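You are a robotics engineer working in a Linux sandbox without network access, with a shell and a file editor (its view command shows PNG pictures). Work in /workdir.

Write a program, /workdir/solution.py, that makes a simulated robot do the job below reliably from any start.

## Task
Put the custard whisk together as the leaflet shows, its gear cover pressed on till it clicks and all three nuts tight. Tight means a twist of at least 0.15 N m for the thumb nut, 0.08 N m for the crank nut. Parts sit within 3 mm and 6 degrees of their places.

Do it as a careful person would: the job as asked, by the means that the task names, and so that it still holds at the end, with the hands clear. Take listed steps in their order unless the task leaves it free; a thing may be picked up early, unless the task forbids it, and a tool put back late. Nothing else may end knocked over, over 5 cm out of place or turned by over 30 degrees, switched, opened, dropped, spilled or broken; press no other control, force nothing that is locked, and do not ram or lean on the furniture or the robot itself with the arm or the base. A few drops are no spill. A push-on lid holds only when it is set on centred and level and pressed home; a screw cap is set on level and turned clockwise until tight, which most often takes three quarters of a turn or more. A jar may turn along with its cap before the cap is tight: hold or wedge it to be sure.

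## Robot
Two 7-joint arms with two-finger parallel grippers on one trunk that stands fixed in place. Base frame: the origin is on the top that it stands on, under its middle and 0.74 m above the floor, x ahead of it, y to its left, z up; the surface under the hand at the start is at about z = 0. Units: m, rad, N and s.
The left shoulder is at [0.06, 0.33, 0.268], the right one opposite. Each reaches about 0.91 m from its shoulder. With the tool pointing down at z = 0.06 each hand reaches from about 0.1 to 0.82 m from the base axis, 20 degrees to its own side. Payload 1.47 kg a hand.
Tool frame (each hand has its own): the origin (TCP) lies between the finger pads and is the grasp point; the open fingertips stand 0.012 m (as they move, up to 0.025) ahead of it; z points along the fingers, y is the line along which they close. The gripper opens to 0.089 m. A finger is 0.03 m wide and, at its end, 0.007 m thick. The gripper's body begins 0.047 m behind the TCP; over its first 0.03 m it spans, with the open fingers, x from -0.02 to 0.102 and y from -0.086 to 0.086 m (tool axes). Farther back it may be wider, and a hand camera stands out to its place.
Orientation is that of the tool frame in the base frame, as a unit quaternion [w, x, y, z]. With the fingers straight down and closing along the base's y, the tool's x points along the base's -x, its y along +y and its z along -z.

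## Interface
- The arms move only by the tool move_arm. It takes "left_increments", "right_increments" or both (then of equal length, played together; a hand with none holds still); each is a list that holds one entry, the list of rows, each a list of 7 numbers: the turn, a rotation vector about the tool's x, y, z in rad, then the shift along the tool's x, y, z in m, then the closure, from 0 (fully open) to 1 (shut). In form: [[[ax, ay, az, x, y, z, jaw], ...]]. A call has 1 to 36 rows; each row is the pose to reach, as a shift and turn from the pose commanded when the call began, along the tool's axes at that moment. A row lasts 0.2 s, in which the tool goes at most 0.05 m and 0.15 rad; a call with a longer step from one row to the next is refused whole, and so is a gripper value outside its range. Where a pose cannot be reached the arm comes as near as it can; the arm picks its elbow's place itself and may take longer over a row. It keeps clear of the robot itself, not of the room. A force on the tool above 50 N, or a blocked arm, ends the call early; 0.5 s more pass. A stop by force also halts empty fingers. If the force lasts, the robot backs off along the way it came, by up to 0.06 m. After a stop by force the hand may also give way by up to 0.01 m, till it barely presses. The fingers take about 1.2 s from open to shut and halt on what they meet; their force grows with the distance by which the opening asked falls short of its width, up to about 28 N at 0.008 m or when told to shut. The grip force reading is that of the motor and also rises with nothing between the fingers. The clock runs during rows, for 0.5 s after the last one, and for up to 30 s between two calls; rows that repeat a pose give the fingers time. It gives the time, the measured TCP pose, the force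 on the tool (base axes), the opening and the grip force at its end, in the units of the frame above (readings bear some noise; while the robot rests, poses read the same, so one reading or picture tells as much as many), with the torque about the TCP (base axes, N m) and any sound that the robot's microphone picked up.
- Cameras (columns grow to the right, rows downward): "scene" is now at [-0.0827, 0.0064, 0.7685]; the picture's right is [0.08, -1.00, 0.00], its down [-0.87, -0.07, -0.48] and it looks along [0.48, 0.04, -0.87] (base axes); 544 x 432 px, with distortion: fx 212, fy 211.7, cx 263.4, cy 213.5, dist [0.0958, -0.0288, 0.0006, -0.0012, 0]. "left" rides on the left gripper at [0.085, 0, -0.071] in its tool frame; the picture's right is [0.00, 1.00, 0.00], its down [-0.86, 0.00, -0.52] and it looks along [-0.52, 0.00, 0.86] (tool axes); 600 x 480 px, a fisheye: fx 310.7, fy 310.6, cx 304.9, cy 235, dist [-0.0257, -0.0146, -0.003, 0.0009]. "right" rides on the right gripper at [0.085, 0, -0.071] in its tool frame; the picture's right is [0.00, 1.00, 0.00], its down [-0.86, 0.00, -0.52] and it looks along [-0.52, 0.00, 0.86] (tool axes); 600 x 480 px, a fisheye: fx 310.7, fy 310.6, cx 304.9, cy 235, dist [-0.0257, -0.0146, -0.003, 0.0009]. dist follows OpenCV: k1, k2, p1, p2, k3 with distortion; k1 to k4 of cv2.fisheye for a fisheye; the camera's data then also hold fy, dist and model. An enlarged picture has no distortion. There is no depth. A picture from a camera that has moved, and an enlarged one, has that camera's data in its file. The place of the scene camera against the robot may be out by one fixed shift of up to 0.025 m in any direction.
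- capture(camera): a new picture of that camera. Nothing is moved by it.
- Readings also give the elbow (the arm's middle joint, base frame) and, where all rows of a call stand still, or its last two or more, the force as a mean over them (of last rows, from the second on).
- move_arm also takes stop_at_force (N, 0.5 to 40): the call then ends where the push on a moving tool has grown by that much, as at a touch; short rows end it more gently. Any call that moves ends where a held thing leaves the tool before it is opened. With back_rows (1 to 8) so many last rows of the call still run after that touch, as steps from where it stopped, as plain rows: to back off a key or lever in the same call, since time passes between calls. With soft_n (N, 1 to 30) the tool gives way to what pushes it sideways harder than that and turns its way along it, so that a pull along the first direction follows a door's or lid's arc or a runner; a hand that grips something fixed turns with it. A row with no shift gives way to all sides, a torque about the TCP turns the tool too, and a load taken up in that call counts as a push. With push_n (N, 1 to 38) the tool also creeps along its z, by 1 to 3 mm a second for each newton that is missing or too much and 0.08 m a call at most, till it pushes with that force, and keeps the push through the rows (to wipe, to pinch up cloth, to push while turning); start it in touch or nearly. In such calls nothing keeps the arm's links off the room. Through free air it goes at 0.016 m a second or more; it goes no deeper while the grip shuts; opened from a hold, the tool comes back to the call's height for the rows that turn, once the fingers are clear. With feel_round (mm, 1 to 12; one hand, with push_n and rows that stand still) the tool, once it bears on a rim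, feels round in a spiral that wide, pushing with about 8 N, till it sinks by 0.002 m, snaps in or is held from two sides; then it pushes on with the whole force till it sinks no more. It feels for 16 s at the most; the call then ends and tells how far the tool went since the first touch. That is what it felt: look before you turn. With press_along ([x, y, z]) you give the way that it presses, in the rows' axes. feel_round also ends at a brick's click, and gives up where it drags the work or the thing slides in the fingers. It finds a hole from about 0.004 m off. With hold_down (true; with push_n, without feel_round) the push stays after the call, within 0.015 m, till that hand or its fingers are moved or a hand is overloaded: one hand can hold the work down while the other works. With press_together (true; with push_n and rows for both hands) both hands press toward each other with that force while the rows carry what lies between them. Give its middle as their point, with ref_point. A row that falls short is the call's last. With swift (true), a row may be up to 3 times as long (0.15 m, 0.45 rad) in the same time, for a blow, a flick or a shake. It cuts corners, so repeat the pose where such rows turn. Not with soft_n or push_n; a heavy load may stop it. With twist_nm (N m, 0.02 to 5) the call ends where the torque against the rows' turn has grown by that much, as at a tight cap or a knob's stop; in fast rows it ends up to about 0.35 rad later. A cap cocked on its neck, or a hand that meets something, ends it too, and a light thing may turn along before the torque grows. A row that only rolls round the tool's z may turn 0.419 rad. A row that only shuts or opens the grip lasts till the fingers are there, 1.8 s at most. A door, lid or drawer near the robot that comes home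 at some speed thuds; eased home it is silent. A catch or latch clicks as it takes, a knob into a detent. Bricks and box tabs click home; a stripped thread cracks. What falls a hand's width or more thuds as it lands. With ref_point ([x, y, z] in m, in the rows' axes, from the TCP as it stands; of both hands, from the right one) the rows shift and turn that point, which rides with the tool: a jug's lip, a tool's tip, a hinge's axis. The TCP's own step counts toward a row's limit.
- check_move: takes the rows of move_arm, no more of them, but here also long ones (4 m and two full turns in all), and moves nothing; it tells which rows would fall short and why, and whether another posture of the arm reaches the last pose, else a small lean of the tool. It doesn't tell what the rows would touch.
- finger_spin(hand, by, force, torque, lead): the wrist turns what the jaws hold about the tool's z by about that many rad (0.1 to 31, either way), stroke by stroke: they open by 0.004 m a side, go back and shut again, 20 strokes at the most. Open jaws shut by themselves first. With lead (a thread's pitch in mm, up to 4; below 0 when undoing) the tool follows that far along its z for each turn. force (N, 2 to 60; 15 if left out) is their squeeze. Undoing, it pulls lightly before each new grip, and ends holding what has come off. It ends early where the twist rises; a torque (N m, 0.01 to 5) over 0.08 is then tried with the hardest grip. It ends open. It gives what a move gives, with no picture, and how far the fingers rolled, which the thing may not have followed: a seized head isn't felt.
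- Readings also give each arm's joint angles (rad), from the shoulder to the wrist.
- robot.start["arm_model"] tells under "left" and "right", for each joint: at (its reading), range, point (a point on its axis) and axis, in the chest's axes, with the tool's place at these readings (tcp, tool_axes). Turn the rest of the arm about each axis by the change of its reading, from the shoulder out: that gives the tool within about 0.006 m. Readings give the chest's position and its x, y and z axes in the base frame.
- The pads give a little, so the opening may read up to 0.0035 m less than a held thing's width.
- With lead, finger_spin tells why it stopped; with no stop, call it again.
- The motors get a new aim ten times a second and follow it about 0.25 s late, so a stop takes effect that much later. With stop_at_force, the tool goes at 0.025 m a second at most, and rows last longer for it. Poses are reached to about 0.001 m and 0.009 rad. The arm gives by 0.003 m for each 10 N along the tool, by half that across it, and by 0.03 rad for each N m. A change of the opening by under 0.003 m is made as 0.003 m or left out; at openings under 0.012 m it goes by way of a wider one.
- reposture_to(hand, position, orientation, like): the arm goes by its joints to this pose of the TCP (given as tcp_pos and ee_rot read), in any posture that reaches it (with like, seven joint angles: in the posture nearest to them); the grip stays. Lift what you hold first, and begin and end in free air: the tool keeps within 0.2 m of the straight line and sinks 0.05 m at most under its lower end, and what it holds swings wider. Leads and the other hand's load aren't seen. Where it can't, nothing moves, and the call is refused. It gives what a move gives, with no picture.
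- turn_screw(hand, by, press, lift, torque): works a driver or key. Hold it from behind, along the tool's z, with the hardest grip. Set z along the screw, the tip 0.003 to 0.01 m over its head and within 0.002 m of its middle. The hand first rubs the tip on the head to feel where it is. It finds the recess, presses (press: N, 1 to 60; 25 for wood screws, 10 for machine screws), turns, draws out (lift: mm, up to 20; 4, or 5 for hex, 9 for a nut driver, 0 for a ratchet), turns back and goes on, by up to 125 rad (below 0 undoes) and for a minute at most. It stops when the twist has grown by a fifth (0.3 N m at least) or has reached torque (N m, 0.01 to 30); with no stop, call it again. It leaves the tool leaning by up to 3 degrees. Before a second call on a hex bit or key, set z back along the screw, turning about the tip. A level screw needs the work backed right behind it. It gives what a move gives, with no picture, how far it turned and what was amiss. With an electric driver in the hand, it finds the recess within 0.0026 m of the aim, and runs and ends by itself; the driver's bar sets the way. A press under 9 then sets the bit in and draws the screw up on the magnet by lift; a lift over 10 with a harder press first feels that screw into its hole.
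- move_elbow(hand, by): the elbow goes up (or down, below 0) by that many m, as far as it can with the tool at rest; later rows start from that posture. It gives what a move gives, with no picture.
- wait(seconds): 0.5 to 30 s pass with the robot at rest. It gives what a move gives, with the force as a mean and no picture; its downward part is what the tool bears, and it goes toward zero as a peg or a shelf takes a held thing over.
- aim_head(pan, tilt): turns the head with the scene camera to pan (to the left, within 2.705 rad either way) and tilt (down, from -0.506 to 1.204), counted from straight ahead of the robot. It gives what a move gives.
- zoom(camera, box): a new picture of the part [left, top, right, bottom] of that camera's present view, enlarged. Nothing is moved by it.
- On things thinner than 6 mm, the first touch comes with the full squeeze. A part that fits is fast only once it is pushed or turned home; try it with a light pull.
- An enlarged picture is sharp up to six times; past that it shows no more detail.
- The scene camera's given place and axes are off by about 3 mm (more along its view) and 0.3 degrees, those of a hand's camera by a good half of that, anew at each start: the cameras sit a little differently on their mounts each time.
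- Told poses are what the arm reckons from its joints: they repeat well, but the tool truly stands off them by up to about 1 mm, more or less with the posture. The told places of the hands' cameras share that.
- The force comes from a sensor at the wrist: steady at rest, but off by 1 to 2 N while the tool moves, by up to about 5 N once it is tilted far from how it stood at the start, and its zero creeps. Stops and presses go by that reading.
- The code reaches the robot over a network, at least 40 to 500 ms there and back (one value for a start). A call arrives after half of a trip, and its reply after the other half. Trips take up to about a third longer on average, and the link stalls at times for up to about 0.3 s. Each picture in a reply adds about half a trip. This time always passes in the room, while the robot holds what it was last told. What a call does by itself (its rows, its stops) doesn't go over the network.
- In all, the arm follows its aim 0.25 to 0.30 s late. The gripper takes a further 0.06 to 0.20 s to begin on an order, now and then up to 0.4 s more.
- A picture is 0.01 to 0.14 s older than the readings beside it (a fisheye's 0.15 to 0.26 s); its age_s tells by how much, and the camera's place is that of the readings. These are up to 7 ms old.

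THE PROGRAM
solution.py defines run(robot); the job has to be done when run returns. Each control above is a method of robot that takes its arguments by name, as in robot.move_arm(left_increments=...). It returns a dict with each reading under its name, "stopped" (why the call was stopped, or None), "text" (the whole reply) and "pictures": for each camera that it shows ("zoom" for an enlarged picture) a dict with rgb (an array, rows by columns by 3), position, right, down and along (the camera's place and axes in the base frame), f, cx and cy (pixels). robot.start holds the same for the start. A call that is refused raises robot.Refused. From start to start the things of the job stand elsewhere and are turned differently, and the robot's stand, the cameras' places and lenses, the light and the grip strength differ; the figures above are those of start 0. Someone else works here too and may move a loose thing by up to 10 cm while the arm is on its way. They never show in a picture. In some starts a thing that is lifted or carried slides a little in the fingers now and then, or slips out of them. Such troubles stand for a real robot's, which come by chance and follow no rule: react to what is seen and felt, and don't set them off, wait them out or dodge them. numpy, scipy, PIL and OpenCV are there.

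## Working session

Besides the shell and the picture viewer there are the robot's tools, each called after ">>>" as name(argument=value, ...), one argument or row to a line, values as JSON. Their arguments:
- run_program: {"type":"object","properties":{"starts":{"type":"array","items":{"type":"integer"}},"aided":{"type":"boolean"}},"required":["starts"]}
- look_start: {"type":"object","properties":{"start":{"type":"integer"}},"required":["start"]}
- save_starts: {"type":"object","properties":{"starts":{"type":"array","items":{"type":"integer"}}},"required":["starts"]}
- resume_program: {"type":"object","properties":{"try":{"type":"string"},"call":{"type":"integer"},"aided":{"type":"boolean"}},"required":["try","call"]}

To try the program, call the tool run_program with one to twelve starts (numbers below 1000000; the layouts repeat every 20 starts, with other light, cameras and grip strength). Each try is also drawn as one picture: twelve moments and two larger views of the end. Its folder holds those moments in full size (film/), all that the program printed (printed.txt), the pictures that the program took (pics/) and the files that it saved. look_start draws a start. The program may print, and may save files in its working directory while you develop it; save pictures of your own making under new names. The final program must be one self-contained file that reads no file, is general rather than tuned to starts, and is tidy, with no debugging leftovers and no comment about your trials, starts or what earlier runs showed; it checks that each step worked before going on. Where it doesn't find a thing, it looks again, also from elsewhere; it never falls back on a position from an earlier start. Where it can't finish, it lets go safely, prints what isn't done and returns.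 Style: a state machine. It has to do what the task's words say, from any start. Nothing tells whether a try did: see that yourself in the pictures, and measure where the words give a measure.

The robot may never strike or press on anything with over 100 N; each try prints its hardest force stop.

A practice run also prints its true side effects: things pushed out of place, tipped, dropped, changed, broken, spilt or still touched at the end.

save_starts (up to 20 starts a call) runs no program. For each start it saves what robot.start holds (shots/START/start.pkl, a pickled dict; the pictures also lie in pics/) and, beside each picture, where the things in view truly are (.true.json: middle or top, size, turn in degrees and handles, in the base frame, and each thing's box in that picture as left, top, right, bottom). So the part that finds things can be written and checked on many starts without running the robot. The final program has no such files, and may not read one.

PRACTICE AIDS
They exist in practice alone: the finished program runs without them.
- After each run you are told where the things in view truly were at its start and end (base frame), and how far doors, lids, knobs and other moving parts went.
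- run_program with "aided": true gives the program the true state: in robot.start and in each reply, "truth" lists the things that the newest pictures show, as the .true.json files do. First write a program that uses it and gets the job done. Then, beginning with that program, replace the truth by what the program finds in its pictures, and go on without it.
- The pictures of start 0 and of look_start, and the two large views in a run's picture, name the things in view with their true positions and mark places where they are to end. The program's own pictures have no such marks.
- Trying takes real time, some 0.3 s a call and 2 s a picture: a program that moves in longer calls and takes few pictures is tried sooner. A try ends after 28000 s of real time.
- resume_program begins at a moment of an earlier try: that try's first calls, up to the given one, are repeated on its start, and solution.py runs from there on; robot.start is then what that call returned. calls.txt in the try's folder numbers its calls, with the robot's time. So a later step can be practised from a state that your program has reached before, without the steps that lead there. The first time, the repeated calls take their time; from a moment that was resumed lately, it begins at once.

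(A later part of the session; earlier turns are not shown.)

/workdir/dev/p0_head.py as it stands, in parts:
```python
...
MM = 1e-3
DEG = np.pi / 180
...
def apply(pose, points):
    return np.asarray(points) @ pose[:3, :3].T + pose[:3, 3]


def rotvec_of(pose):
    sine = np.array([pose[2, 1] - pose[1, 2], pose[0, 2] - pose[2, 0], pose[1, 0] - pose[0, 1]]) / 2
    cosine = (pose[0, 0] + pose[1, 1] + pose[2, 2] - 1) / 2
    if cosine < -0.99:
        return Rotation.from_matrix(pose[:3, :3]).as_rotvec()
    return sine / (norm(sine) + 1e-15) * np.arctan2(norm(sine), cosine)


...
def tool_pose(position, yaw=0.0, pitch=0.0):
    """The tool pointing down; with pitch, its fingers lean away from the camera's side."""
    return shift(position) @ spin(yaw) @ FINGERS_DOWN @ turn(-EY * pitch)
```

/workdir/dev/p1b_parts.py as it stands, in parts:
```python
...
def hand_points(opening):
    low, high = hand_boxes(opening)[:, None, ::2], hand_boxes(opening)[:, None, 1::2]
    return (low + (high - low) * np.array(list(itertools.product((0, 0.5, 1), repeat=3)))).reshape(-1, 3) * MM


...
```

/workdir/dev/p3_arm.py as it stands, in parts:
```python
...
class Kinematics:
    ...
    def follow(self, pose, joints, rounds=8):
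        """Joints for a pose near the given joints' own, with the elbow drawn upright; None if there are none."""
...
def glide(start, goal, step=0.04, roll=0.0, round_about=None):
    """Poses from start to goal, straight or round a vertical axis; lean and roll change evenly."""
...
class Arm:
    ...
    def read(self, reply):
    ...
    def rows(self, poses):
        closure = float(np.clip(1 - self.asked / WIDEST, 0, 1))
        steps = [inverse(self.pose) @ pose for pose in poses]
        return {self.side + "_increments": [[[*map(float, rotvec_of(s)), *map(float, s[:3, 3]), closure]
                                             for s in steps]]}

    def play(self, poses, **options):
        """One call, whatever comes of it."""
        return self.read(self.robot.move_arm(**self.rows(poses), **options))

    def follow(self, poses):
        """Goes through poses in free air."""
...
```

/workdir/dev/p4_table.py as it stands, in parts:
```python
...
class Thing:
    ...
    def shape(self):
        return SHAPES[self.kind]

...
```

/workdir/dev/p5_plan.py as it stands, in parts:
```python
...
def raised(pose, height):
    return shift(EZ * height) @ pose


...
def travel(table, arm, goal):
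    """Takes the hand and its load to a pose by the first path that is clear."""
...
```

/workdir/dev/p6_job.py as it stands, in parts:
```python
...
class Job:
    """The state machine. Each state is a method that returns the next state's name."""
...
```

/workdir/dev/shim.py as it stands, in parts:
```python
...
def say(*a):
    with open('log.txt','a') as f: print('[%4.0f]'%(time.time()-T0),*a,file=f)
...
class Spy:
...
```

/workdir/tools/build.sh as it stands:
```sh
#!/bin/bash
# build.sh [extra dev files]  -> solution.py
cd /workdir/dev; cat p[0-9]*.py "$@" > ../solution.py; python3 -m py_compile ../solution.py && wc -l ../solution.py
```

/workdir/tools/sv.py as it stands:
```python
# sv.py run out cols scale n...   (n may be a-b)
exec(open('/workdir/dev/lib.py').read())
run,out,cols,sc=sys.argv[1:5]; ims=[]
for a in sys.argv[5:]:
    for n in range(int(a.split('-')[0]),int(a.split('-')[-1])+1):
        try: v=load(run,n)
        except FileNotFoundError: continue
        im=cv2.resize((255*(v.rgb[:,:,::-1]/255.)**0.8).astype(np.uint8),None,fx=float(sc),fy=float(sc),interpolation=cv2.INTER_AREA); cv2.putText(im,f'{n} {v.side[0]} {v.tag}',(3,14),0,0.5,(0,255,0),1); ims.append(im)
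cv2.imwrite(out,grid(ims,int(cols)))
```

```bash
cd /workdir && cat runs/008_start18/log.txt | grep -v -e ' zoom ' | cut -c1-250 | awk '/== choose/{n++} n>=2 && n<=5' | head -120
```

```text
[ 191] == choose beater call 50
[ 191] == look beater call 50
[ 194] #51 L 14  dt2.2 [280.1 439.3 135.7] F [ 0.  -0.2  0. ] M [0.03 0.   0.  ] op88.8 q7 -0.62 
[ 197]    look beater [0.51] [274.6 497.9  27.9] t91.0 y-101.3
[ 197] == plan beater call 52
[ 198] plan left fitting True cost 5.19 pitch 40 open 26 [255.8 404.2  37. ] t129.0 y-101.3
[ 198] == pick beater call 52
[ 205] #54 L 20  dt2.5 [252.2 376.8 255.9] F [ 0.2 -0.5 -0.2] M [0.07 0.02 0.05] op60.1 q7 1.24 
[ 208] #55 L 9  dt2.3 [249.7 373.2  62. ] F [ 0.  -0.4 -0.4] M [ 0.07 -0.02  0.  ] op60.1 q7 2.62 
[ 210]    pick beater [0.47 0.5 ] [274.5 497.6  28.3] t91.8 y-101.6
[ 212] #57 L 1  dt1.2 [249.7 373.3  62.1] F [-0.2 -0.3 -0.3] M [ 0.06 -0.02 -0.02] op26.1 q7 2.62 
[ 212] #58 L 2  dt0.8 [250.3 385.2  51.4] F [ 0.1 -0.3 -0.3] M [0.06 0.   0.01] op26.1 q7 2.72 
[ 216] #59 L 10 {'stop_at_force': 6} dt3.2 [255.3 403.3  37.5] F [-0.5 -2.   4.3] M [0.06 0.05 0.03] op26.1 q7 2.85 
[ 218] #60 L 2  dt2.9 [255.5 403.2  37.4] F [-2.1 -2.8  9.2] M [0.08 0.11 0.04] op26.4 q7 2.85 
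[ 221] #61 L 2  dt2.9 [255.5 403.4  37.4] F [-1.9 -4.6 17.9] M [0.16 0.22 0.07] op26.4 q7 2.85 
[ 224] #62 L 2  dt2.5 [255.5 403.3  37.3] F [-3.  -5.  22.7] M [0.2  0.23 0.09] op26.4 q7 2.85 
[ 226] #63 L 2  dt2.4 [255.6 403.5  37.3] F [-3.9 -6.2 27.7] M [0.21 0.18 0.07] op26.7 q7 2.84 
[ 234] #64 L 1  dt8.2 [253.1 405.1  36.8] F [-8.6 -5.3 29.5] M [0.27 0.19 0.1 ] op7.9 q7 2.85 
[ 241] #65 L 7  dt6.5 [252.4 407.3  71.2] F [-0.2 -0.2 -0.9] M [ 0.05 -0.03 -0.02] op7.9 q7 2.56 
[ 241] == align beater call 65
[ 257] #67 L 20  dt8.8 [342.2 225.2 219.9] F [-0.2 -0.2 -0.6] M [ 0.02 -0.02 -0.02] op7.9 q7 0.78 
[ 264] #68 L 15  dt6.8 [331.1  78.5 129.8] F [-0.3 -0.1 -0.6] M [ 0.   -0.03 -0.02] op7.9 q7 0.17 
[ 269]    held beater [0.49] [320.5  84.1  34.7] t0.4 y151.9
[ 269]    grip change [1.1 0.1 0.2] t0.5 y0.5 in tool [-1.01  0.08  0.53]
[ 269]    whisk [0.57] [334.9  47.1   0.5] t0.1 y107.0
[ 269]    off by 4.37 mm 0.48 deg [ 3.98 -1.78  0.22]
[ 272] #70 L 2  dt2.6 [335.2  76.8 129.5] F [-0.3  0.  -0.8] M [ 0.01 -0.01 -0.02] op7.9 q7 0.18 
[ 276]    held beater [0.48] [323.   83.9  34.2] t1.7 y151.8
[ 277]    grip change [ 2.5  0.  -0. ] t1.2 y0.3 in tool [-1.9   0.01  1.63]
[ 277]    whisk [0.56] [335.1  46.9   0.5] t0.0 y107.0
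[ 277]    off by 1.70 mm 1.70 deg [-1.14  0.49  1.16]
[ 277] == insert beater call 71
[ 280] #72 L 2  dt3.2 [333.9  76.9 127.9] F [-0.2 -0.2 -0.8] M [ 0.04  0.   -0.03] op7.9 q7 0.18 
[ 282] #73 L 2  dt1.6 [334.7  77.2 127.5] F [-0.2 -0.1 -0.7] M [ 0.02 -0.01 -0.03] op7.9 q7 0.17 
[ 283] #74 L 2  dt1.7 [333.7  77.9 127.7] F [-0.3 -0.2 -0.6] M [ 0.03 -0.03 -0.03] op7.9 q7 0.18 
[ 285] #75 L 2  dt1.6 [334.1  77.2 127.8] F [-0.1 -0.2 -0.8] M [ 0.03  0.01 -0.03] op7.9 q7 0.18 
[ 295] #77 L 12 {'stop_at_force': 5} dt6.2 [333.9  76.7 105.7] F [-1.   0.4  2.4] M [ 0.1   0.04 -0.04] op7.9 q7 0.18 
[ 295]    height -1.0
[ 299] == release beater call 78
[ 302] #79 L 1  dt2.8 [333.9  76.9 104.7] F [-0.3 -0.1 -0.3] M [ 0.02 -0.01 -0.02] op17.2 q7 0.17 
[ 304] #80 L 6  dt2.4 [356.   65.6 135.8] F [-0.2 -0.2 -0.3] M [ 0.04  0.   -0.04] op17.2 q7 0.17 
[ 307] == choose beater call 81
[ 307] == look bridge call 81
[ 311] #82 L 13  dt3.6 [459.9 436.6 179.5] F [-0.4 -0.2 -0.2] M [ 0.03 -0.05 -0.02] op88.8 q7 -0.65 
[ 315]    look bridge [0.71] [439.2 448.3  10.4] t0.5 y73.1
[ 315] == plan bridge call 83
[ 315] plan left fitting True cost 2.71 pitch 0 open 76 [438.9 448.2  31.6] t180.0 y-73.1
[ 315] == pick bridge call 83
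[ 319] #84 L 16  dt4.6 [438.7 447.7  71.6] F [-0.4  0.  -0.1] M [ 0.   -0.06 -0.01] op75.9 q7 -2.18 
[ 323]    pick bridge [0.66 0.71] [439.2 448.1  10.2] t0.4 y73.1
[ 324] #86 L 1  dt1.4 [438.8 447.7  71.8] F [-0.5 -0.2 -0.1] M [ 0.03 -0.08  0.  ] op75.9 q7 -2.18 
[ 325] #87 L 2  dt1.1 [438.5 447.4  56.2] F [-0.3 -0.1 -0.1] M [ 0.02 -0.04  0.  ] op75.9 q7 -2.21 
[ 326] #88 L 2  dt1.2 [439.3 448.7  56.3] F [-0.3 -0.3 -0.3] M [ 0.03 -0.04 -0.01] op75.9 q7 -2.22 
[ 328] #89 L 2  dt1.5 [439.3 448.6  56.3] F [-0.3  0.  -0.1] M [ 0.   -0.04  0.  ] op75.9 q7 -2.21 
[ 329] #90 L 2  dt1.1 [438.7 447.2  57.5] F [-0.2 -0.1 -0.3] M [ 0.02 -0.04  0.  ] op75.9 q7 -2.21 
[ 331] #91 L 10 {'stop_at_force': 6} dt1.8 [439.  447.7  30.8] F [-0.3 -0.1 -0.1] M [ 0.01 -0.05  0.  ] op75.9 q7 -2.25 
[ 332] #92 L 2  dt1.0 [438.7 447.9  31.8] F [-0.3 -0.1 -0.2] M [ 0.02 -0.04  0.  ] op75.9 q7 -2.25 
[ 332] #93 L 2  dt0.7 [439.8 448.2  31.6] F [-0.4 -0.2 -0.2] M [ 0.03 -0.06 -0.01] op75.9 q7 -2.25 
[ 333] #94 L 2  dt0.9 [438.6 448.5  31.5] F [-0.4 -0.1 -0.3] M [ 0.02 -0.06  0.  ] op75.9 q7 -2.25 
[ 334] #95 L 2  dt1.1 [438.7 447.6  31.4] F [-0.2 -0.1 -0.3] M [ 0.01 -0.03  0.  ] op75.9 q7 -2.27 
[ 338] #96 L 1  dt3.6 [438.7 447.8  31.7] F [-1.2 -0.3  3. ] M [-0.47  0.06 -0.11] op58.1 q7 -2.27 
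[ 342] #97 L 7  dt3.5 [439.  448.3  71.1] F [-0.3 -0.1 -2. ] M [ 0.02 -0.05 -0.01] op58.1 q7 -2.20 
[ 342] == align bridge call 97
[ 348] #98 L 16  dt6.1 [335.2  46.3 140.2] F [-0.4 -0.3 -1.6] M [ 0.05 -0.07 -0.01] op58.1 q7 -0.53 
[ 352]    held bridge [0.51] [335.3  46.8 118.6] t0.8 y107.1
[ 352]    grip change [ 0.3 -0.3 -0.3] t0.6 y-0.0 in tool [-0.3  -0.25  0.34]
[ 353]    whisk [0.37] [334.3  46.3   0.8] t0.0 y107.1
[ 353]    off by 1.31 mm 0.82 deg [-1.12 -0.22  0.65]
[ 353] == insert bridge call 99
[ 355] #100 L 2  dt2.5 [333.8  46.1 137.8] F [-0.3 -0.1 -1.8] M [ 0.01 -0.05  0.  ] op58.1 q7 -0.54 
[ 357] #101 L 2  dt2.4 [333.8  46.1 137.7] F [-0.3 -0.1 -1.6] M [ 0.02 -0.04  0.  ] op58.1 q7 -0.54 
[ 359] #102 L 2  dt1.7 [333.8  46.1 137.7] F [-0.3  0.  -1.8] M [ 0.01 -0.05  0.  ] op58.1 q7 -0.54 
[ 361] #103 L 2  dt1.6 [335.   46.3 138.2] F [-0.5 -0.1 -1.7] M [ 0.01 -0.08  0.  ] op58.1 q7 -0.52 
[ 369] #105 L 19 {'stop_at_force': 5} dt4.8 [334.4  46.  123.6] F [-0.4 -0.2 -1.7] M [ 0.03 -0.06 -0.01] op58.1 q7 -0.51 ["stopped in row 10 (left hand): the force on the tool changed by as much as was asked; the commanded pose now lies on the row's 
[ 369]    height 19.8
[ 379] #107 L 3 {'push_n': 10, 'feel_round': 4} dt7.2 [334.   47.1 103.9] F [-0.6  0.   1. ] M [0.21 0.05 0.01] op58.1 q7 -0.51 ['the left tool went since the first touch: [-0.0004, 0.001, -0.0196]', 'stopped in row 3 (left hand): it sank and bears a
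[ 379]    height 0.1
[ 379] == release bridge call 107
[ 382] #108 L 1  dt2.5 [334.   47.  103.8] F [-0.5 -0.1 -0.2] M [ 0.01 -0.07 -0.01] op67.7 q7 -0.51 
[ 384] #109 L 6  dt2.1 [333.4  46.5 143.3] F [-0.2 -0.4 -0.5] M [ 0.05 -0.03 -0.01] op67.7 q7 -0.55 
[ 387] == choose bridge call 110
[ 387] == look thumb nut call 110
[ 391] #111 L 9  dt3.5 [309.8 224.5 112.1] F [-0.3 -0.1 -0.1] M [ 0.03 -0.06 -0.02] op88.4 q7 -0.59 
[ 394]    look thumb nut [0.26] [302.7 235.4  11.9] t0.7 y177.2
[ 395] == plan thumb nut call 112
[ 431] #113 L 15  dt19.4 [331.1 599.1 301.6] F [-0.3 -0.1 -0.3] M [ 0.   -0.05  0.01] op88.4 q7 -2.26 
[ 431] plan right fitting True cost 3.18 pitch 0 open 43 [302.7 235.5  40.3] t180.0 y27.9
[ 431] == pick thumb nut call 113
[ 436] #114 R 20  dt4.8 [303.  235.2 147. ] F [0.3 0.  0.1] M [-0.01  0.03  0.02] op60.1 q7 -1.51 
[ 438] #115 R 4  dt1.7 [303.3 235.9  79.6] F [0.3 0.2 0. ] M [-0.04  0.04  0.02] op60.1 q7 -1.51 
[ 441]    pick thumb nut [0.34 0.38] [301.9 236.1  11.7] t0.6 y-179.7
[ 443] #117 R 1  dt2.2 [303.3 235.9  79.9] F [0.2 0.  0.1] M [-0.01  0.03  0.02] op42.9 q7 -1.51 
[ 445] #118 R 2  dt1.3 [301.5 236.1  65.3] F [0.  0.2 0.2] M [-0.03 -0.01  0.02] op42.9 q7 -1.58 
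[ 447] #119 R 10 {'stop_at_force': 6} dt2.8 [301.7 236.1  40.4] F [0.  0.1 0.2] M [-0.02  0.    0.03] op42.9 q7 -1.58 
[ 450] #120 R 2  dt2.1 [301.7 236.1  40.5] F [0.2 0.1 0.2] M [-0.02  0.03  0.03] op42.9 q7 -1.58 
[ 451] #121 R 2  dt1.3 [302.9 236.5  39.1] F [0.  0.  0.1] M [-0.01  0.01  0.03] op42.9 q7 -1.58 
[ 452] #122 R 2  dt1.2 [302.  236.3  40.5] F [0.2 0.2 0.1] M [-0.04  0.02  0.03] op42.9 q7 -1.57 
[ 453] #123 R 2  dt1.2 [302.4 235.4  40.4] F [0.2 0.  0.1] M [-0.01  0.03  0.02] op42.9 q7 -1.58 
[ 455] #124 R 1  dt2.0 [302.4 235.5  40.4] F [ 0.3  0.1 -0.1] M [-0.02  0.04  0.02] op24.8 q7 -1.58 
[ 459] #125 R 7  dt3.4 [301.8 235.5  80. ] F [ 0.1  0.  -0.3] M [0.   0.02 0.02] op24.8 q7 -1.57 
[ 459] == align thumb nut call 125
[ 469] #126 R 20  dt9.9 [288.5 -57.2 153.7] F [ 0.1  0.2 -0.2] M [-0.03  0.02  0.03] op24.8 q7 -1.06 
[ 472] #127 R 4  dt2.9 [361.  -37.9 145.4] F [-0.1  0.1  0.1] M [-0.03 -0.01  0.03] op24.8 q7 -1.19 
[ 475]    held thumb nut [0.36] [360.5 -36.6 116.3] t0.8 y137.3
[ 475]    grip change [ 1.  -0.5 -0.7] t0.4 y0.1 in tool [1.14 0.04 0.67]
[ 476]    whisk [0.28] [333.6  47.5   0.9] t0.1 y106.1
[ 476]    off by 2.76 mm 1.48 deg [-2.7  -0.07  0.59]
[ 479] #129 R 2  dt2.9 [358.3 -37.8 145.2] F [0.  0.3 0. ] M [-0.05 -0.01  0.03] op24.8 q7 -1.14 
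[ 480] #130 R 2  dt1.9 [358.  -37.9 146.3] F [ 0.   0.2 -0.1] M [-0.03  0.    0.03] op24.8 q7 -1.15 
[ 484]    held thumb nut [0.39] [357.5 -36.8 117.3] t0.3 y136.7
[ 484]    grip change [ 1.1 -0.5 -0.6] t0.5 y0.8 in tool [1.25 0.01 0.58]
[ 484]    whisk [0.32] [333.7  47.3   0.9] t0.1 y106.2
[ 484]    off by 0.65 mm 0.67 deg [ 0.34 -0.36 -0.42]
[ 484] == insert thumb nut call 131
[ 487] #132 R 2  dt2.9 [358.1 -38.7 137.5] F [0.  0.4 0. ] M [-0.07  0.    0.03] op24.8 q7 -1.14 
[ 488] #133 R 2  dt1.4 [358.4 -37.4 138.3] F [0.  0.1 0. ] M [-0.02  0.01  0.03] op24.8 q7 -1.13 
[ 490] #134 R 2  dt1.4 [358.9 -38.5 138.3] F [ 0.  -0.1  0.1] M [0.01 0.   0.03] op24.8 q7 -1.13 
[ 491] #135 R 2  dt1.7 [357.9 -38.9 137.3] F [0.1 0.1 0. ] M [-0.02  0.02  0.03] op24.8 q7 -1.13 
[ 498] #137 R 9 {'stop_at_force': 5} dt3.5 [358.  -38.1 128.3] F [0.  0.3 0.4] M [-0.07  0.07  0.03] op24.8 q7 -1.14 ["stopped in row 7 (right hand): the force on the tool changed by as much as was asked; the commanded pose now lies on the row's line
[ 498]    height 6.9
```

View /workdir/runs/008_start18/film.png

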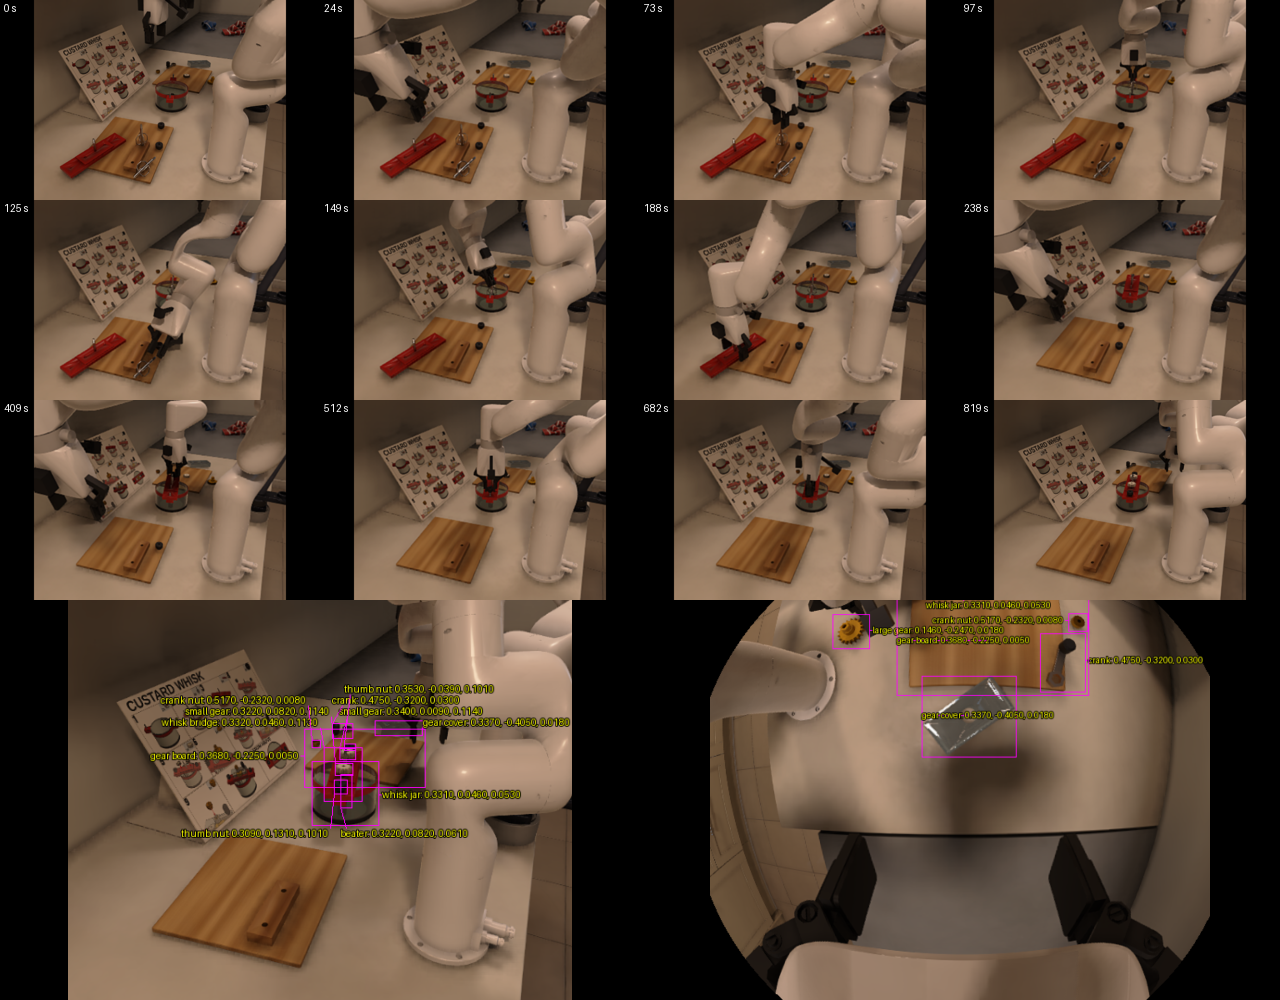

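```bash
cd /workdir && cat runs/008_start18/log.txt | grep -v -e ' zoom ' -e '\] #[0-9]* [LR] 2  ' | awk '/== screw/{n++} n>=1' | sed 's/the force on the tool changed by as much as was asked.*/FORCE/' | cut -c1-420 | awk '/== (screw|insert)/{p=1} /== (choose)/{p=0} p||/held|whisk|off by|look |pick /' | head -90; tail -12 runs/008_start10/log.txt | cut -c1-200;  tail -12 runs/008_start3/log.txt | cut -c1-200
```

```text
[ 500] == screw thumb nut call 138
[ 604] #139 R finger_spin {'by': 31, 'lead': 1.0, 'torque': 0.2} dt103.5 [358.1 -38.3 124.6] F [-0.1  0.2  0.1] M [-0.04 -0.01  0.02] op38.0 q7 2.68 ['fingers rolled: 19.548', 'strokes: 7']
[ 604]    height 3.2
[ 733] #141 R finger_spin {'by': 31, 'lead': 1.0, 'torque': 0.2} dt125.2 [358.  -38.  122.6] F [0.2 0.5 0.1] M [-0.08  0.03  0.03] op38.0 q7 2.68 ['fingers rolled: 15.708', 'strokes: 6']
[ 733]    height 1.2
[ 737] == release thumb nut call 142
[ 739] #143 R 1  dt1.6 [358.  -38.  122.6] F [0.1 0.4 0. ] M [-0.06  0.02  0.03] op34.0 q7 2.68 
[ 741] #144 R 6  dt2.1 [357.8 -38.2 162.6] F [-0.2  0.5  0. ] M [-0.09 -0.03  0.02] op34.0 q7 2.65 
[ 744] == look thumb nut call 145
[ 760]    look thumb nut [0.41] [265.8 341.4  12. ] t0.8 y-4.5
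[ 768] == pick thumb nut call 149
[ 782]    pick thumb nut [0.43 0.41] [266.1 342.2  11.8] t0.7 y-4.7
[ 813] == look thumb nut call 164
[ 819]    look thumb nut [0.38] [403.2 260.   12.2] t1.0 y2.8
[ 829] == pick thumb nut call 166
[ 846]    pick thumb nut [0.43 0.38] [402.4 259.2  12.3] t0.6 y4.0
[ 886]    held thumb nut [0.39] [308.5 131.5 116.1] t0.4 y-163.6
[ 886]    whisk [0.41] [334.4  47.    0.6] t0.2 y106.4
[ 886]    off by 1.42 mm 0.31 deg [ 1.09 -0.46  0.78]
[ 886] == insert thumb nut call 183
[ 903] #189 L 10 {'stop_at_force': 5} dt4.6 [309.6 131.2 134.6] F [-0.6  0.1 -0.1] M [0.08 0.05 0.  ] op24.8 q7 2.16 ["stopped in row 5 (left hand): FORCE
[ 903]    height 12.1
[ 906] == screw thumb nut call 190
[1059] #191 L finger_spin {'by': 31, 'lead': 1.0, 'torque': 0.2} dt153.3 [309.3 131.7 131.4] F [ 0.2 -0.1 -0.9] M [0.01 0.02 0.  ] op38.0 q7 -2.72 ['fingers rolled: 21.118', 'strokes: 7']
[1059]    height 8.9
[1233] #193 L finger_spin {'by': 31, 'lead': 1.0, 'torque': 0.2} dt170.0 [308.7 132.  128.8] F [ 0.2 -0.1 -0.9] M [0.01 0.03 0.01] op38.0 q7 -3.06 ['fingers rolled: 16.406', 'strokes: 6']
[1233]    height 6.3
[1352] #195 L finger_spin {'by': 31, 'lead': 1.0, 'torque': 0.2} dt115.5 [308.7 132.  128.1] F [ 0.1 -0.3 -0.6] M [0.04 0.01 0.  ] op37.6 q7 -2.03 ['fingers rolled: 5.376', 'strokes: 4', 'stopped: the twist at the wrist rose to the torque asked for']
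[1352]    height 5.6
[1356] == release thumb nut call 196
[1358] #197 L 1  dt2.0 [308.7 132.  128. ] F [ 0.1 -0.2 -0.6] M [0.02 0.01 0.  ] op33.7 q7 -2.03 
[1360] #198 L 6  dt2.1 [308.3 132.4 168.4] F [ 0.4 -0.3 -0.7] M [ 0.04  0.05 -0.01] op33.7 q7 -2.02 
[1362] == look small gear call 199
[1373]    look small gear [0.48] [155.8 -42.8   1.4] t0.2 y8.7
[1384] == pick small gear call 201
[1393]    pick small gear [0.54 0.48] [155.9 -42.7   1.5] t0.3 y8.7
[1424]    held small gear [0.63] [345.6   9.9 131.1] t0.3 y16.4
[1425]    whisk [0.44] [333.8  47.9   0.8] t0.2 y106.1
[1425]    off by 2.59 mm 0.33 deg [-1.47  1.83  1.1 ]
[1433]    held small gear [0.64] [344.2  11.7 133.1] t0.3 y16.4
[1434]    whisk [0.55] [333.7  47.8   1.1] t0.3 y106.2
[1434]    off by 0.68 mm 0.23 deg [ 0.14 -0.26 -0.61]
[1434] == insert small gear call 219
[1452] #225 L 11 {'stop_at_force': 5} dt5.9 [345.2  10.7 134.9] F [-0.1 -0.3  0.4] M [0.04 0.01 0.01] op33.3 q7 -0.45 ["stopped in row 7 (left hand): FORCE
[1452]    height 13.4
[1484] #227 L 3 {'push_n': 10, 'feel_round': 4} dt27.8 [341.6  10.7 134.5] F [-1.9 -2.   0.2] M [-0.02  0.04  0.  ] op33.3 q7 -0.42 ['the left tool went since the first touch: [-0.0037, -0.0001, 0.0]', 'stopped in row 3 (left hand): it sank and bears again, or is held from two sides; the commanded pose is now the measured one']
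[1484]    height 13.0
[1484] == release small gear call 227
[1488] #228 L 1  dt3.8 [342.6  11.2 134.5] F [ 0.  -0.3 -0.5] M [ 0.03 -0.01  0.01] op42.2 q7 -0.42 
[1490] #229 L 6  dt2.3 [341.7  12.1 175. ] F [-0.1 -0.2 -0.4] M [ 0.01 -0.02  0.  ] op42.2 q7 -0.41 
[1493] == look small gear call 230
[1508]    look small gear [0.62] [ 352.  -223.7   11.7] t0.1 y17.4
[1514] == pick small gear call 233
[1524]    pick small gear [0.63 0.62] [ 351.9 -224.    11.5] t0.1 y17.4
[1559]    held small gear [0.58] [322.8  83.8 131.4] t0.2 y16.3
[1560]    whisk [0.41] [332.3  46.5   0.7] t0.2 y104.4
[1560]    off by 1.88 mm 1.99 deg [ 0.32 -1.59  0.95]
[1560] == insert small gear call 249
[1577] #255 R 12 {'stop_at_force': 5} dt5.8 [323.2  82.3 135.3] F [-0.4  0.2  0.3] M [-0.05 -0.07  0.04] op33.3 q7 -0.89 ["stopped in row 7 (right hand): FORCE
[1577]    height 13.9
[1612] #257 R 3 {'push_n': 10, 'feel_round': 4} dt31.2 [322.6  81.2 135. ] F [0.  0.2 1.1] M [-0.05 -0.01  0.04] op33.3 q7 -0.90 ['the right tool went since the first touch: [-0.0008, -0.0023, 0.0001]', 'stopped in row 3 (right hand): it sank and bears again, or is held from two sides; the commanded pose is now the measured one']
[1612]    height 13.6
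[1612] == release small gear call 257
[1616] #258 R 1  dt4.0 [322.6  81.1 134.6] F [-0.3  0.2 -0.6] M [-0.04 -0.05  0.04] op42.2 q7 -0.90 
[1618] #259 R 6  dt2.1 [322.9  79.4 174.8] F [-0.3  0.2 -0.6] M [-0.04 -0.06  0.03] op42.2 q7 -0.87 
[1621] == look large gear call 260
[1630]    look large gear [0.58] [ 217.6 -225.1    1.4] t0.1 y-128.5
[1636] == pick large gear call 263
[1649]    pick large gear [0.01 0.57] [ 217.7 -225.1    1.4] t0.1 y-128.5
[ 199] #58 zoom 24 left [249, 214, 357, 323] dt2.0
[ 199]    pick beater [0.48 0.46] [342.4 313.4  28.6] t91.8 y5.3
[ 200] #59 L 1  dt1.1 [451.2 323.4  73.3] F [ 0.2 -0.1  0.3] M [-0.01  0.01 -0.01] op26.0 q7 -0.12 
[ 201] #60 L 2  dt0.8 [445.3 321.6  59.6] F [ 0.  -0.2  0.2] M [-0.01 -0.02 -0.01] op26.0 q7 -0.07 
[ 203] #61 L 10 {'stop_at_force': 6} dt2.0 [433.7 320.8  40.5] F [-0.4  0.1  1.3] M [-0.06  0.02  0.01] op26.0 q7 -0.07 ["stopped in row 10 (left hand): the force on the tool changed by as much as was
[ 203] Traceback (most recent call last):
  File "solution.py", line 1741, in run
    state=getattr(job,state)()
  File "solution.py", line 1534, in pick
    raise Trouble(f"the hand met something on its way to the {thing.kind}")
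<run_path>.Trouble: the hand met something on its way to the beater

[ 178] == look beater call 50
[ 180] #51 L 10  dt1.9 [429.5 329.7 133.3] F [-0.2 -0.4 -0.4] M [ 0.05  0.   -0.03] op88.7 q7 -0.83 
[ 182] #52 zoom 22 left [212, 120, 384, 292] dt1.7
[ 183]    look beater [0.49] [370.3 346.2  27.9] t92.1 y-0.6
[ 183] == plan beater call 52
[ 184] Traceback (most recent call last):
  File "solution.py", line 1741, in run
    state=getattr(job,state)()
  File "solution.py", line 1508, in plan
    raise Trouble(f"the {thing.kind} cannot be taken as it lies")
<run_path>.Trouble: the beater cannot be taken as it lies
```

```bash
cd /workdir && ls runs/008_start18/fits | tr '\n' ' '; cat > tools/sf.py <<'E'
# sf.py run cols size pattern...  montage of fit overlays
import sys,glob,cv2,numpy as np
run,cols,N=sys.argv[1],int(sys.argv[2]),int(sys.argv[3]); fs=[]
for p in sys.argv[4:]: fs+=sorted(glob.glob(f'/workdir/runs/{run}/fits/*{p}*'))
M=np.zeros(((len(fs)+cols-1)//cols*N,cols*N,3),np.uint8)
for k,f in enumerate(fs):
    im=cv2.imread(f); s=N/max(im.shape[:2]); im=cv2.resize(im,None,fx=s,fy=s,interpolation=cv2.INTER_AREA)[:N,:N]
    M[k//cols*N:k//cols*N+im.shape[0],k%cols*N:k%cols*N+im.shape[1]]=im
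cv2.imwrite('/workdir/v/a.png',M)
E
python3 tools/sf.py 008_start18 4 450 held
```

```text
016_look_beater.jpg 017_pick_beater.jpg 018_held_beater.jpg 018_whisk.jpg 019_held_beater.jpg 019_whisk.jpg 023_look_beater.jpg 024_pick_beater.jpg 025_held_beater.jpg 025_whisk.jpg 026_held_beater.jpg 026_whisk.jpg 030_look_bridge.jpg 031_pick_bridge.jpg 032_held_bridge.jpg 032_whisk.jpg 036_look_thumb_nut.jpg 037_pick_thumb_nut.jpg 038_held_thumb_nut.jpg 038_whisk.jpg 039_held_thumb_nut.jpg 039_whisk.jpg 045_look_thumb_nut.jpg 046_pick_thumb_nut.jpg 047_look_thumb_nut.jpg 048_pick_thumb_nut.jpg 049_held_thumb_nut.jpg 049_whisk.jpg 056_look_small_gear.jpg 057_pick_small_gear.jpg 058_held_small_gear.jpg 058_whisk.jpg 059_held_small_gear.jpg 059_whisk.jpg 063_look_small_gear.jpg 064_pick_small_gear.jpg 065_held_small_gear.jpg 065_whisk.jpg 069_look_large_gear.jpg 070_pick_large_gear.jpg 
```

View /workdir/v/a.png

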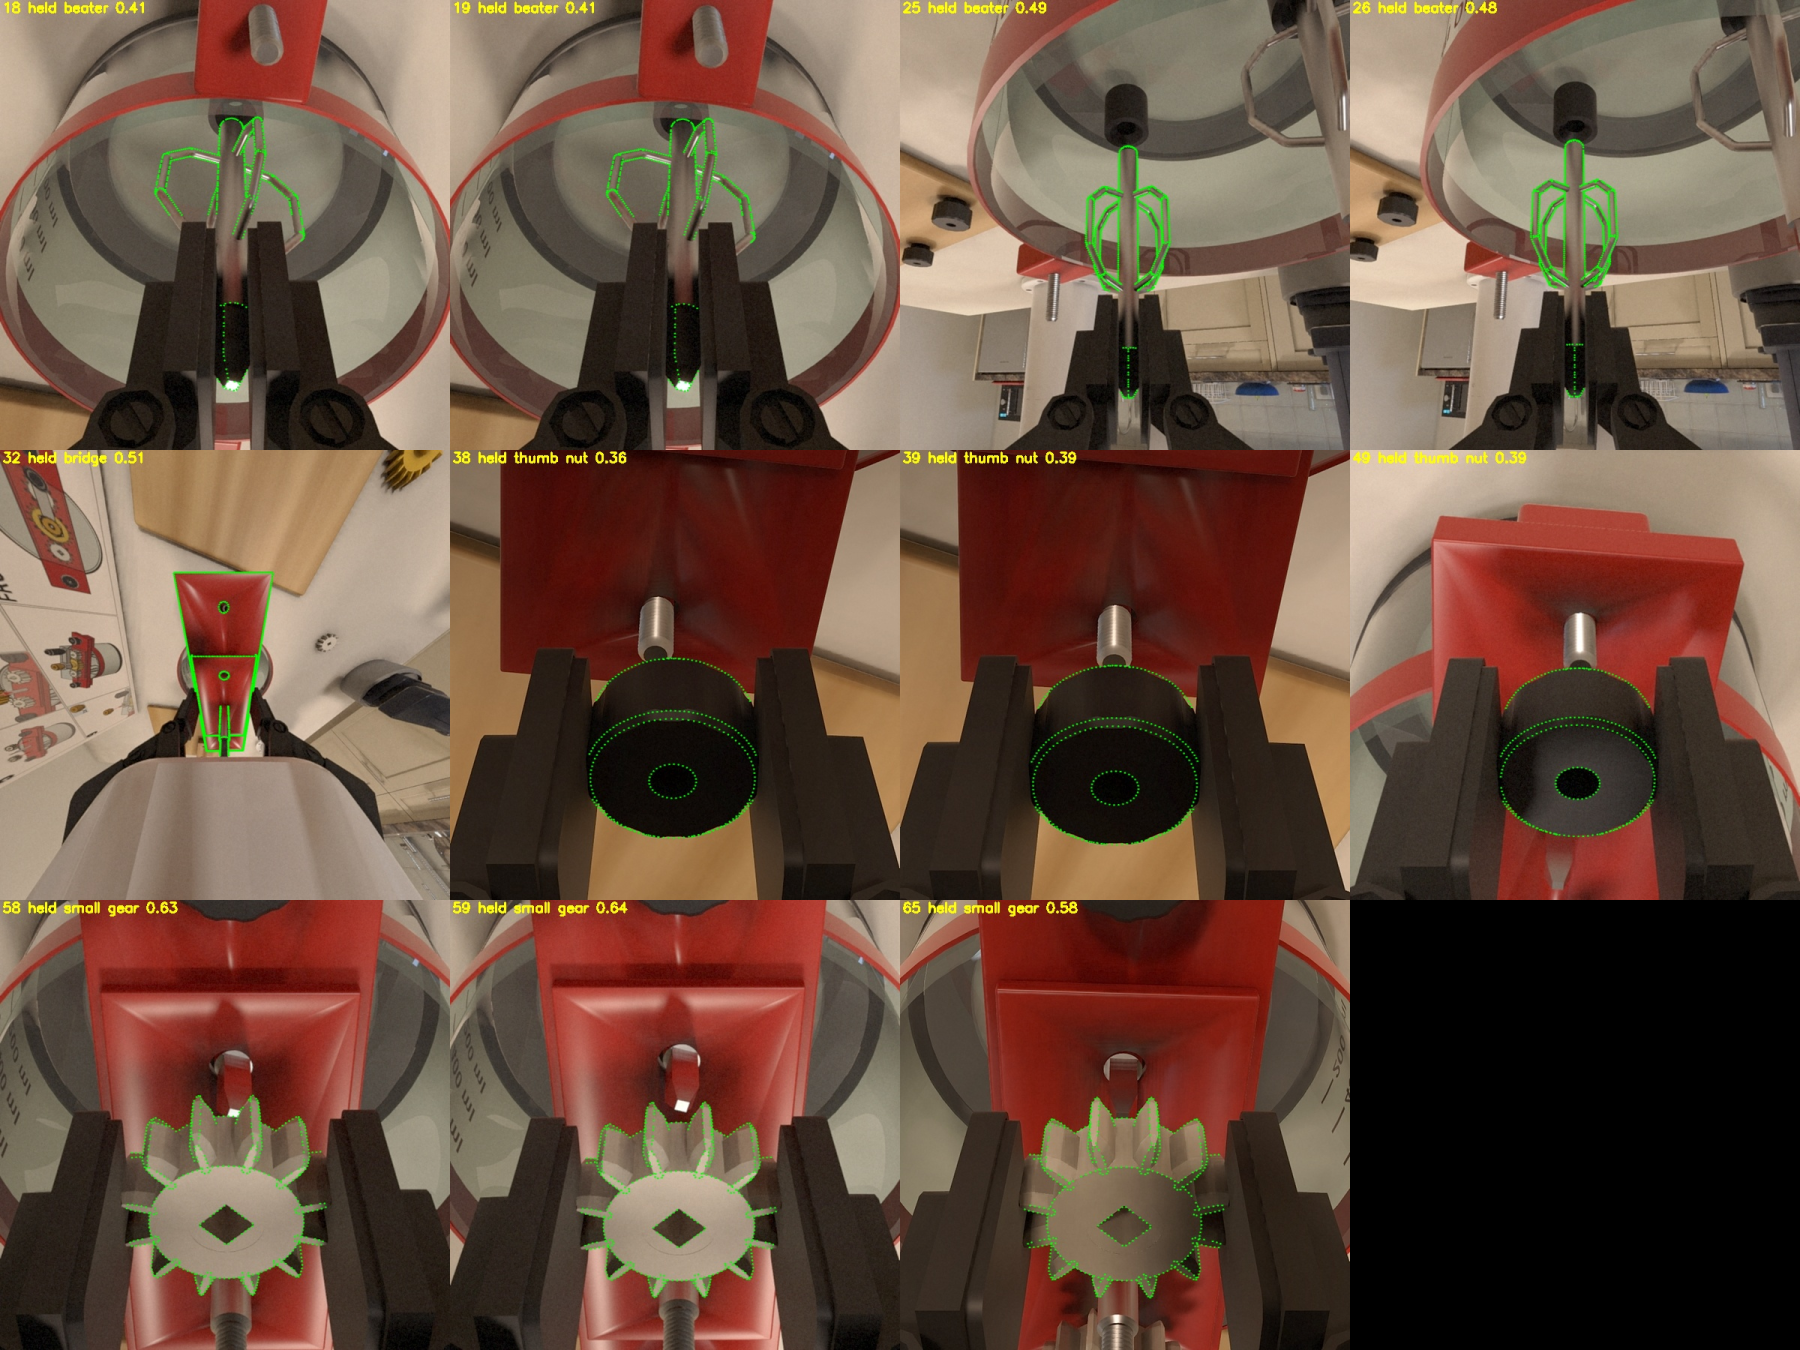

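```bash
cd /workdir && python3 tools/sv.py 008_start18 v/a.png 5 0.6 40-44 50-55 60-62 66 && grep -n "stopped in row" runs/008_start18/log.txt | head -2 | cut -c1-600
```

```text
96:[ 183] #46 L 12 {'stop_at_force': 5} dt3.1 [344.1  11.9 106.8] F [ 0.1 -0.2  0.4] M [ 0.01 -0.04  0.  ] op7.9 q7 -0.32 ["stopped in row 12 (left hand): the force on the tool changed by as much as was asked; the commanded pose now lies on the row's line, as far along as the tool got"]
187:[ 369] #105 L 19 {'stop_at_force': 5} dt4.8 [334.4  46.  123.6] F [-0.4 -0.2 -1.7] M [ 0.03 -0.06 -0.01] op58.1 q7 -0.51 ["stopped in row 10 (left hand): the force on the tool changed by as much as was asked; the commanded pose now lies on the row's line, as far along as the tool got"]
```

View /workdir/v/a.png

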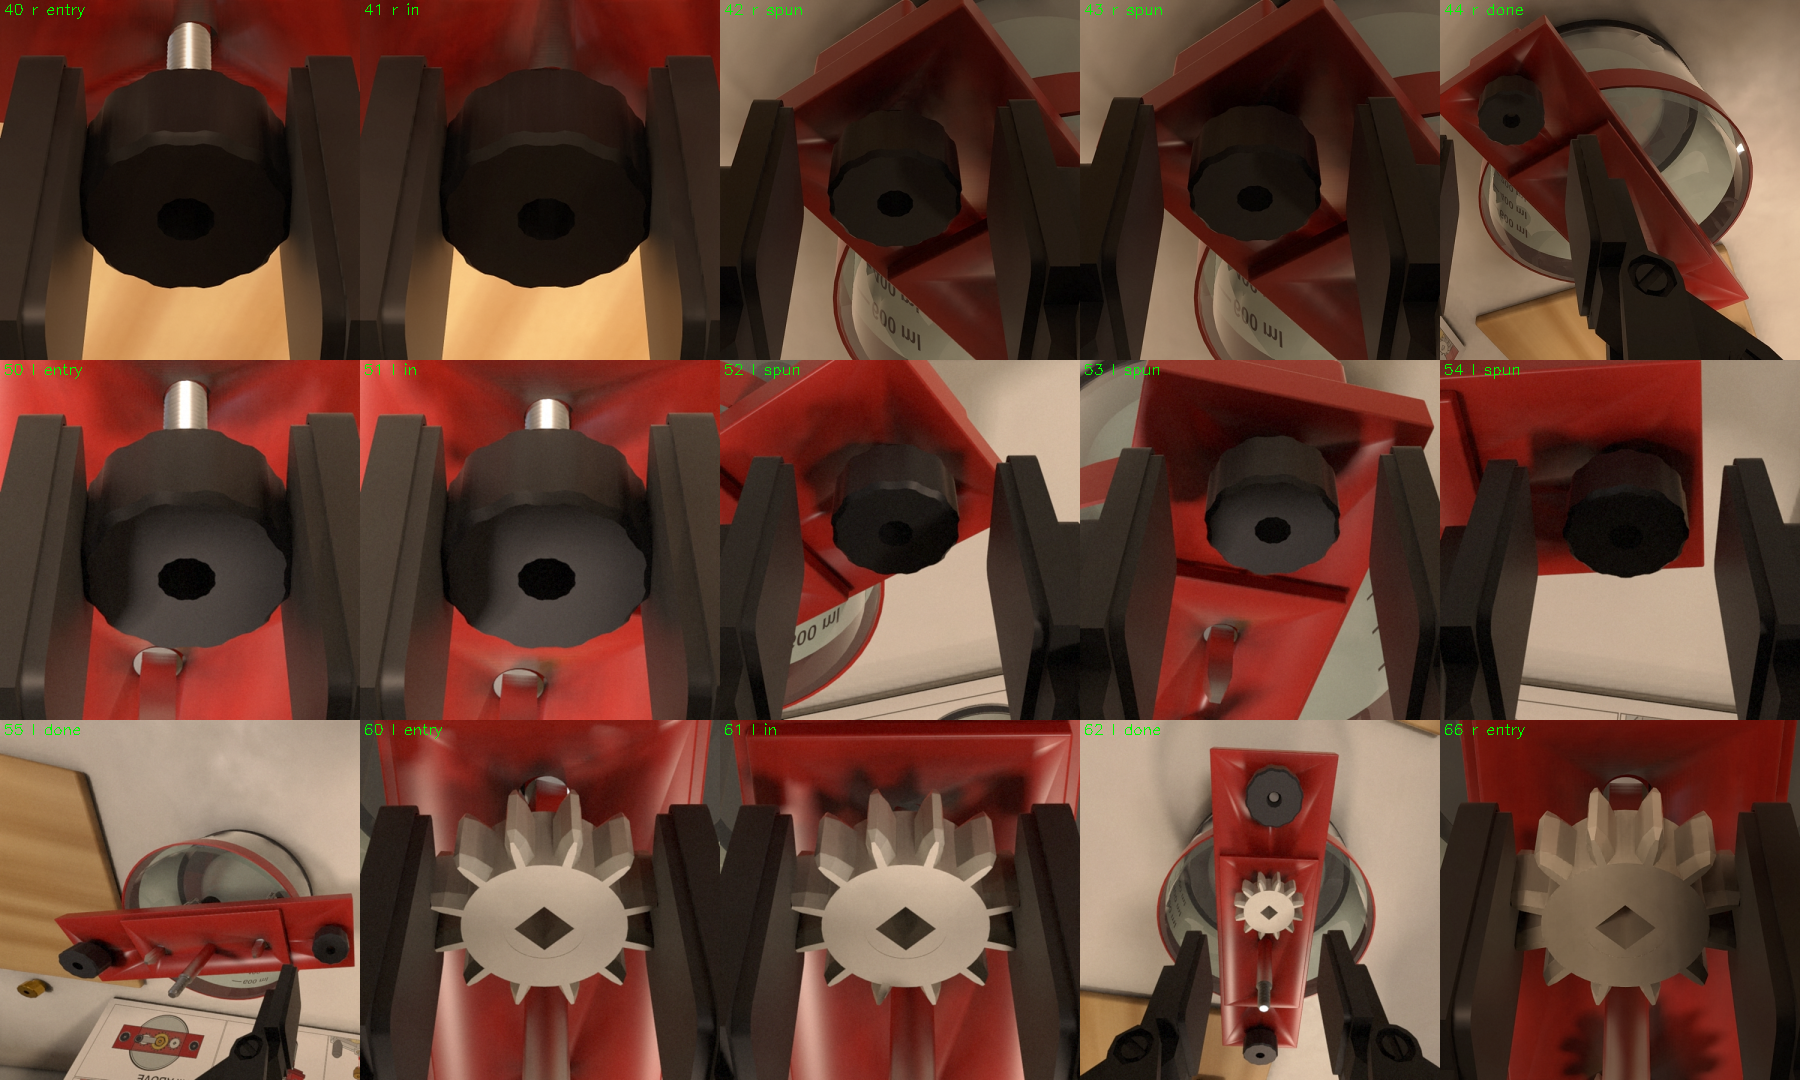

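```bash
cd /workdir && cat > dev/x_exp.py <<'E'
def run(robot):
    robot=Spy(robot); job=Job(robot); L,R=job.arms; tb=job.table
    R.asked=26*MM; travel(tb,R,tool_pose([0.40,-0.1,0.22],180*DEG))
    cmd=R.pose.copy(); c0=np.zeros(3)
    def step(d,n=2,k=0):
        nonlocal c0
        c0=c0+np.array(d); rows=[[0,0,0,*map(float,cmd[:3,:3].T@np.array(d)*MM*(i+1)/n),0.7] for i in range(n)]
        R.read(robot.r.move_arm(right_increments=[rows+[rows[-1]]*k])); say(d,'err',(R.place-cmd[:3,3])/MM-c0,np.round(rotvec_of(R.pose@cmd.T)/DEG,2))
    for d in [(0.3,0,0)]*6+[(-0.3,0,0)]*6+[(0,0.3,0)]*5+[(0,-0.3,0)]*5: step(d)
    for d in [(0,0,-5),(0,0,-5),(0,0,-5),(0,0,15),(0,0,-5),(5,0,0),(-5,0,0),(0,5,0),(0,-5,0),(0,0,-5)]: step(d,3)
    step((0,0,0),2,8); step((0,0,-5),3,8)
    for arm,p in ((R,[0.47,-0.47,0]),(L,[0.33,0.57,0])):
      for yaw,pitch in ((90,0),(90,25),(90,50),(-90,-30)) if arm is R else ((-90,0),(-90,50),(90,-30)):
        arm.asked=26*MM; T=tool_pose(p,-(yaw*DEG) ,pitch*DEG); T=raised(T,-apply(T,hand_points(26))[:,2].min())
        try: travel(tb,arm,raised(T,0.012))
        except Trouble as e: say(e); continue
        arm.play(glide(arm.pose,raised(T,-5*MM),0.6*MM),stop_at_force=3)
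        say('touch',yaw,pitch,'model lowest %.1f'%(apply(arm.pose,hand_points(26))[:,2].min()/MM)); arm.follow(glide(arm.pose,raised(T,0.03)))
E
tools/build.sh shim.py x_exp.py
```

```text
1709 ../solution.py
```

>>> run_program(
  starts=[10],
)

```text
start 10: the program ran to its end; ended at 123 s after 59 calls; force stops 0; side effects: none; picture: runs/009_start10/film.png
truly, at the start (base frame, m): whisk jar middle [0.378, 0.069, 0.053], turned -89.0 degrees; whisk bridge middle [0.478, 0.392, 0.041], turned 12.0 degrees; beater middle [0.222, 0.194, 0.051], turned 45.0 degrees; small gear middle [0.588, -0.339, 0.006], turned 9.0 degrees; beater middle [0.392, 0.318, 0.025], turned 95.0 degrees; small gear middle [0.336, -0.253, 0.016], turned -43.0 degrees; large gear middle [0.439, -0.161, 0.028], turned -36.0 degrees; crank middle [0.333, -0.107, 0.03], turned -44.0 degrees; thumb nut middle [0.211, 0.257, 0.009], turned 85.0 degrees; thumb nut middle [0.262, 0.121, 0.009], turned -148.0 degrees; gear cover middle [0.318, -0.424, 0.013], turned 2.0 degrees; crank nut middle [0.275, -0.343, 0.018], turned -162.0 degrees; gear board middle [0.355, -0.223, 0.005], turned -88.0 degrees; whisk leaflet middle [0.621, 0.043, 0.133], turned -88.0 degrees; beater board middle [0.368, 0.325, 0.014], turned -90.0 degrees
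truly, at the end (base frame, m): whisk jar middle [0.378, 0.069, 0.053], turned -89.0 degrees; whisk bridge middle [0.478, 0.392, 0.041], turned 12.0 degrees; beater middle [0.222, 0.194, 0.051], turned 45.0 degrees; small gear middle [0.588, -0.339, 0.006], turned 9.0 degrees; beater middle [0.392, 0.318, 0.025], turned 95.0 degrees; small gear middle [0.336, -0.253, 0.016], turned -43.0 degrees; large gear middle [0.439, -0.161, 0.028], turned -36.0 degrees; crank middle [0.333, -0.107, 0.03], turned -44.0 degrees; thumb nut middle [0.211, 0.257, 0.009], turned 85.0 degrees; thumb nut middle [0.262, 0.121, 0.009], turned -148.0 degrees; gear cover middle [0.318, -0.424, 0.013], turned 2.0 degrees; crank nut middle [0.275, -0.343, 0.018], turned -162.0 degrees; beater board middle [0.368, 0.325, 0.014], turned -90.0 degrees; gear board middle [0.355, -0.223, 0.005], turned -88.0 degrees
```

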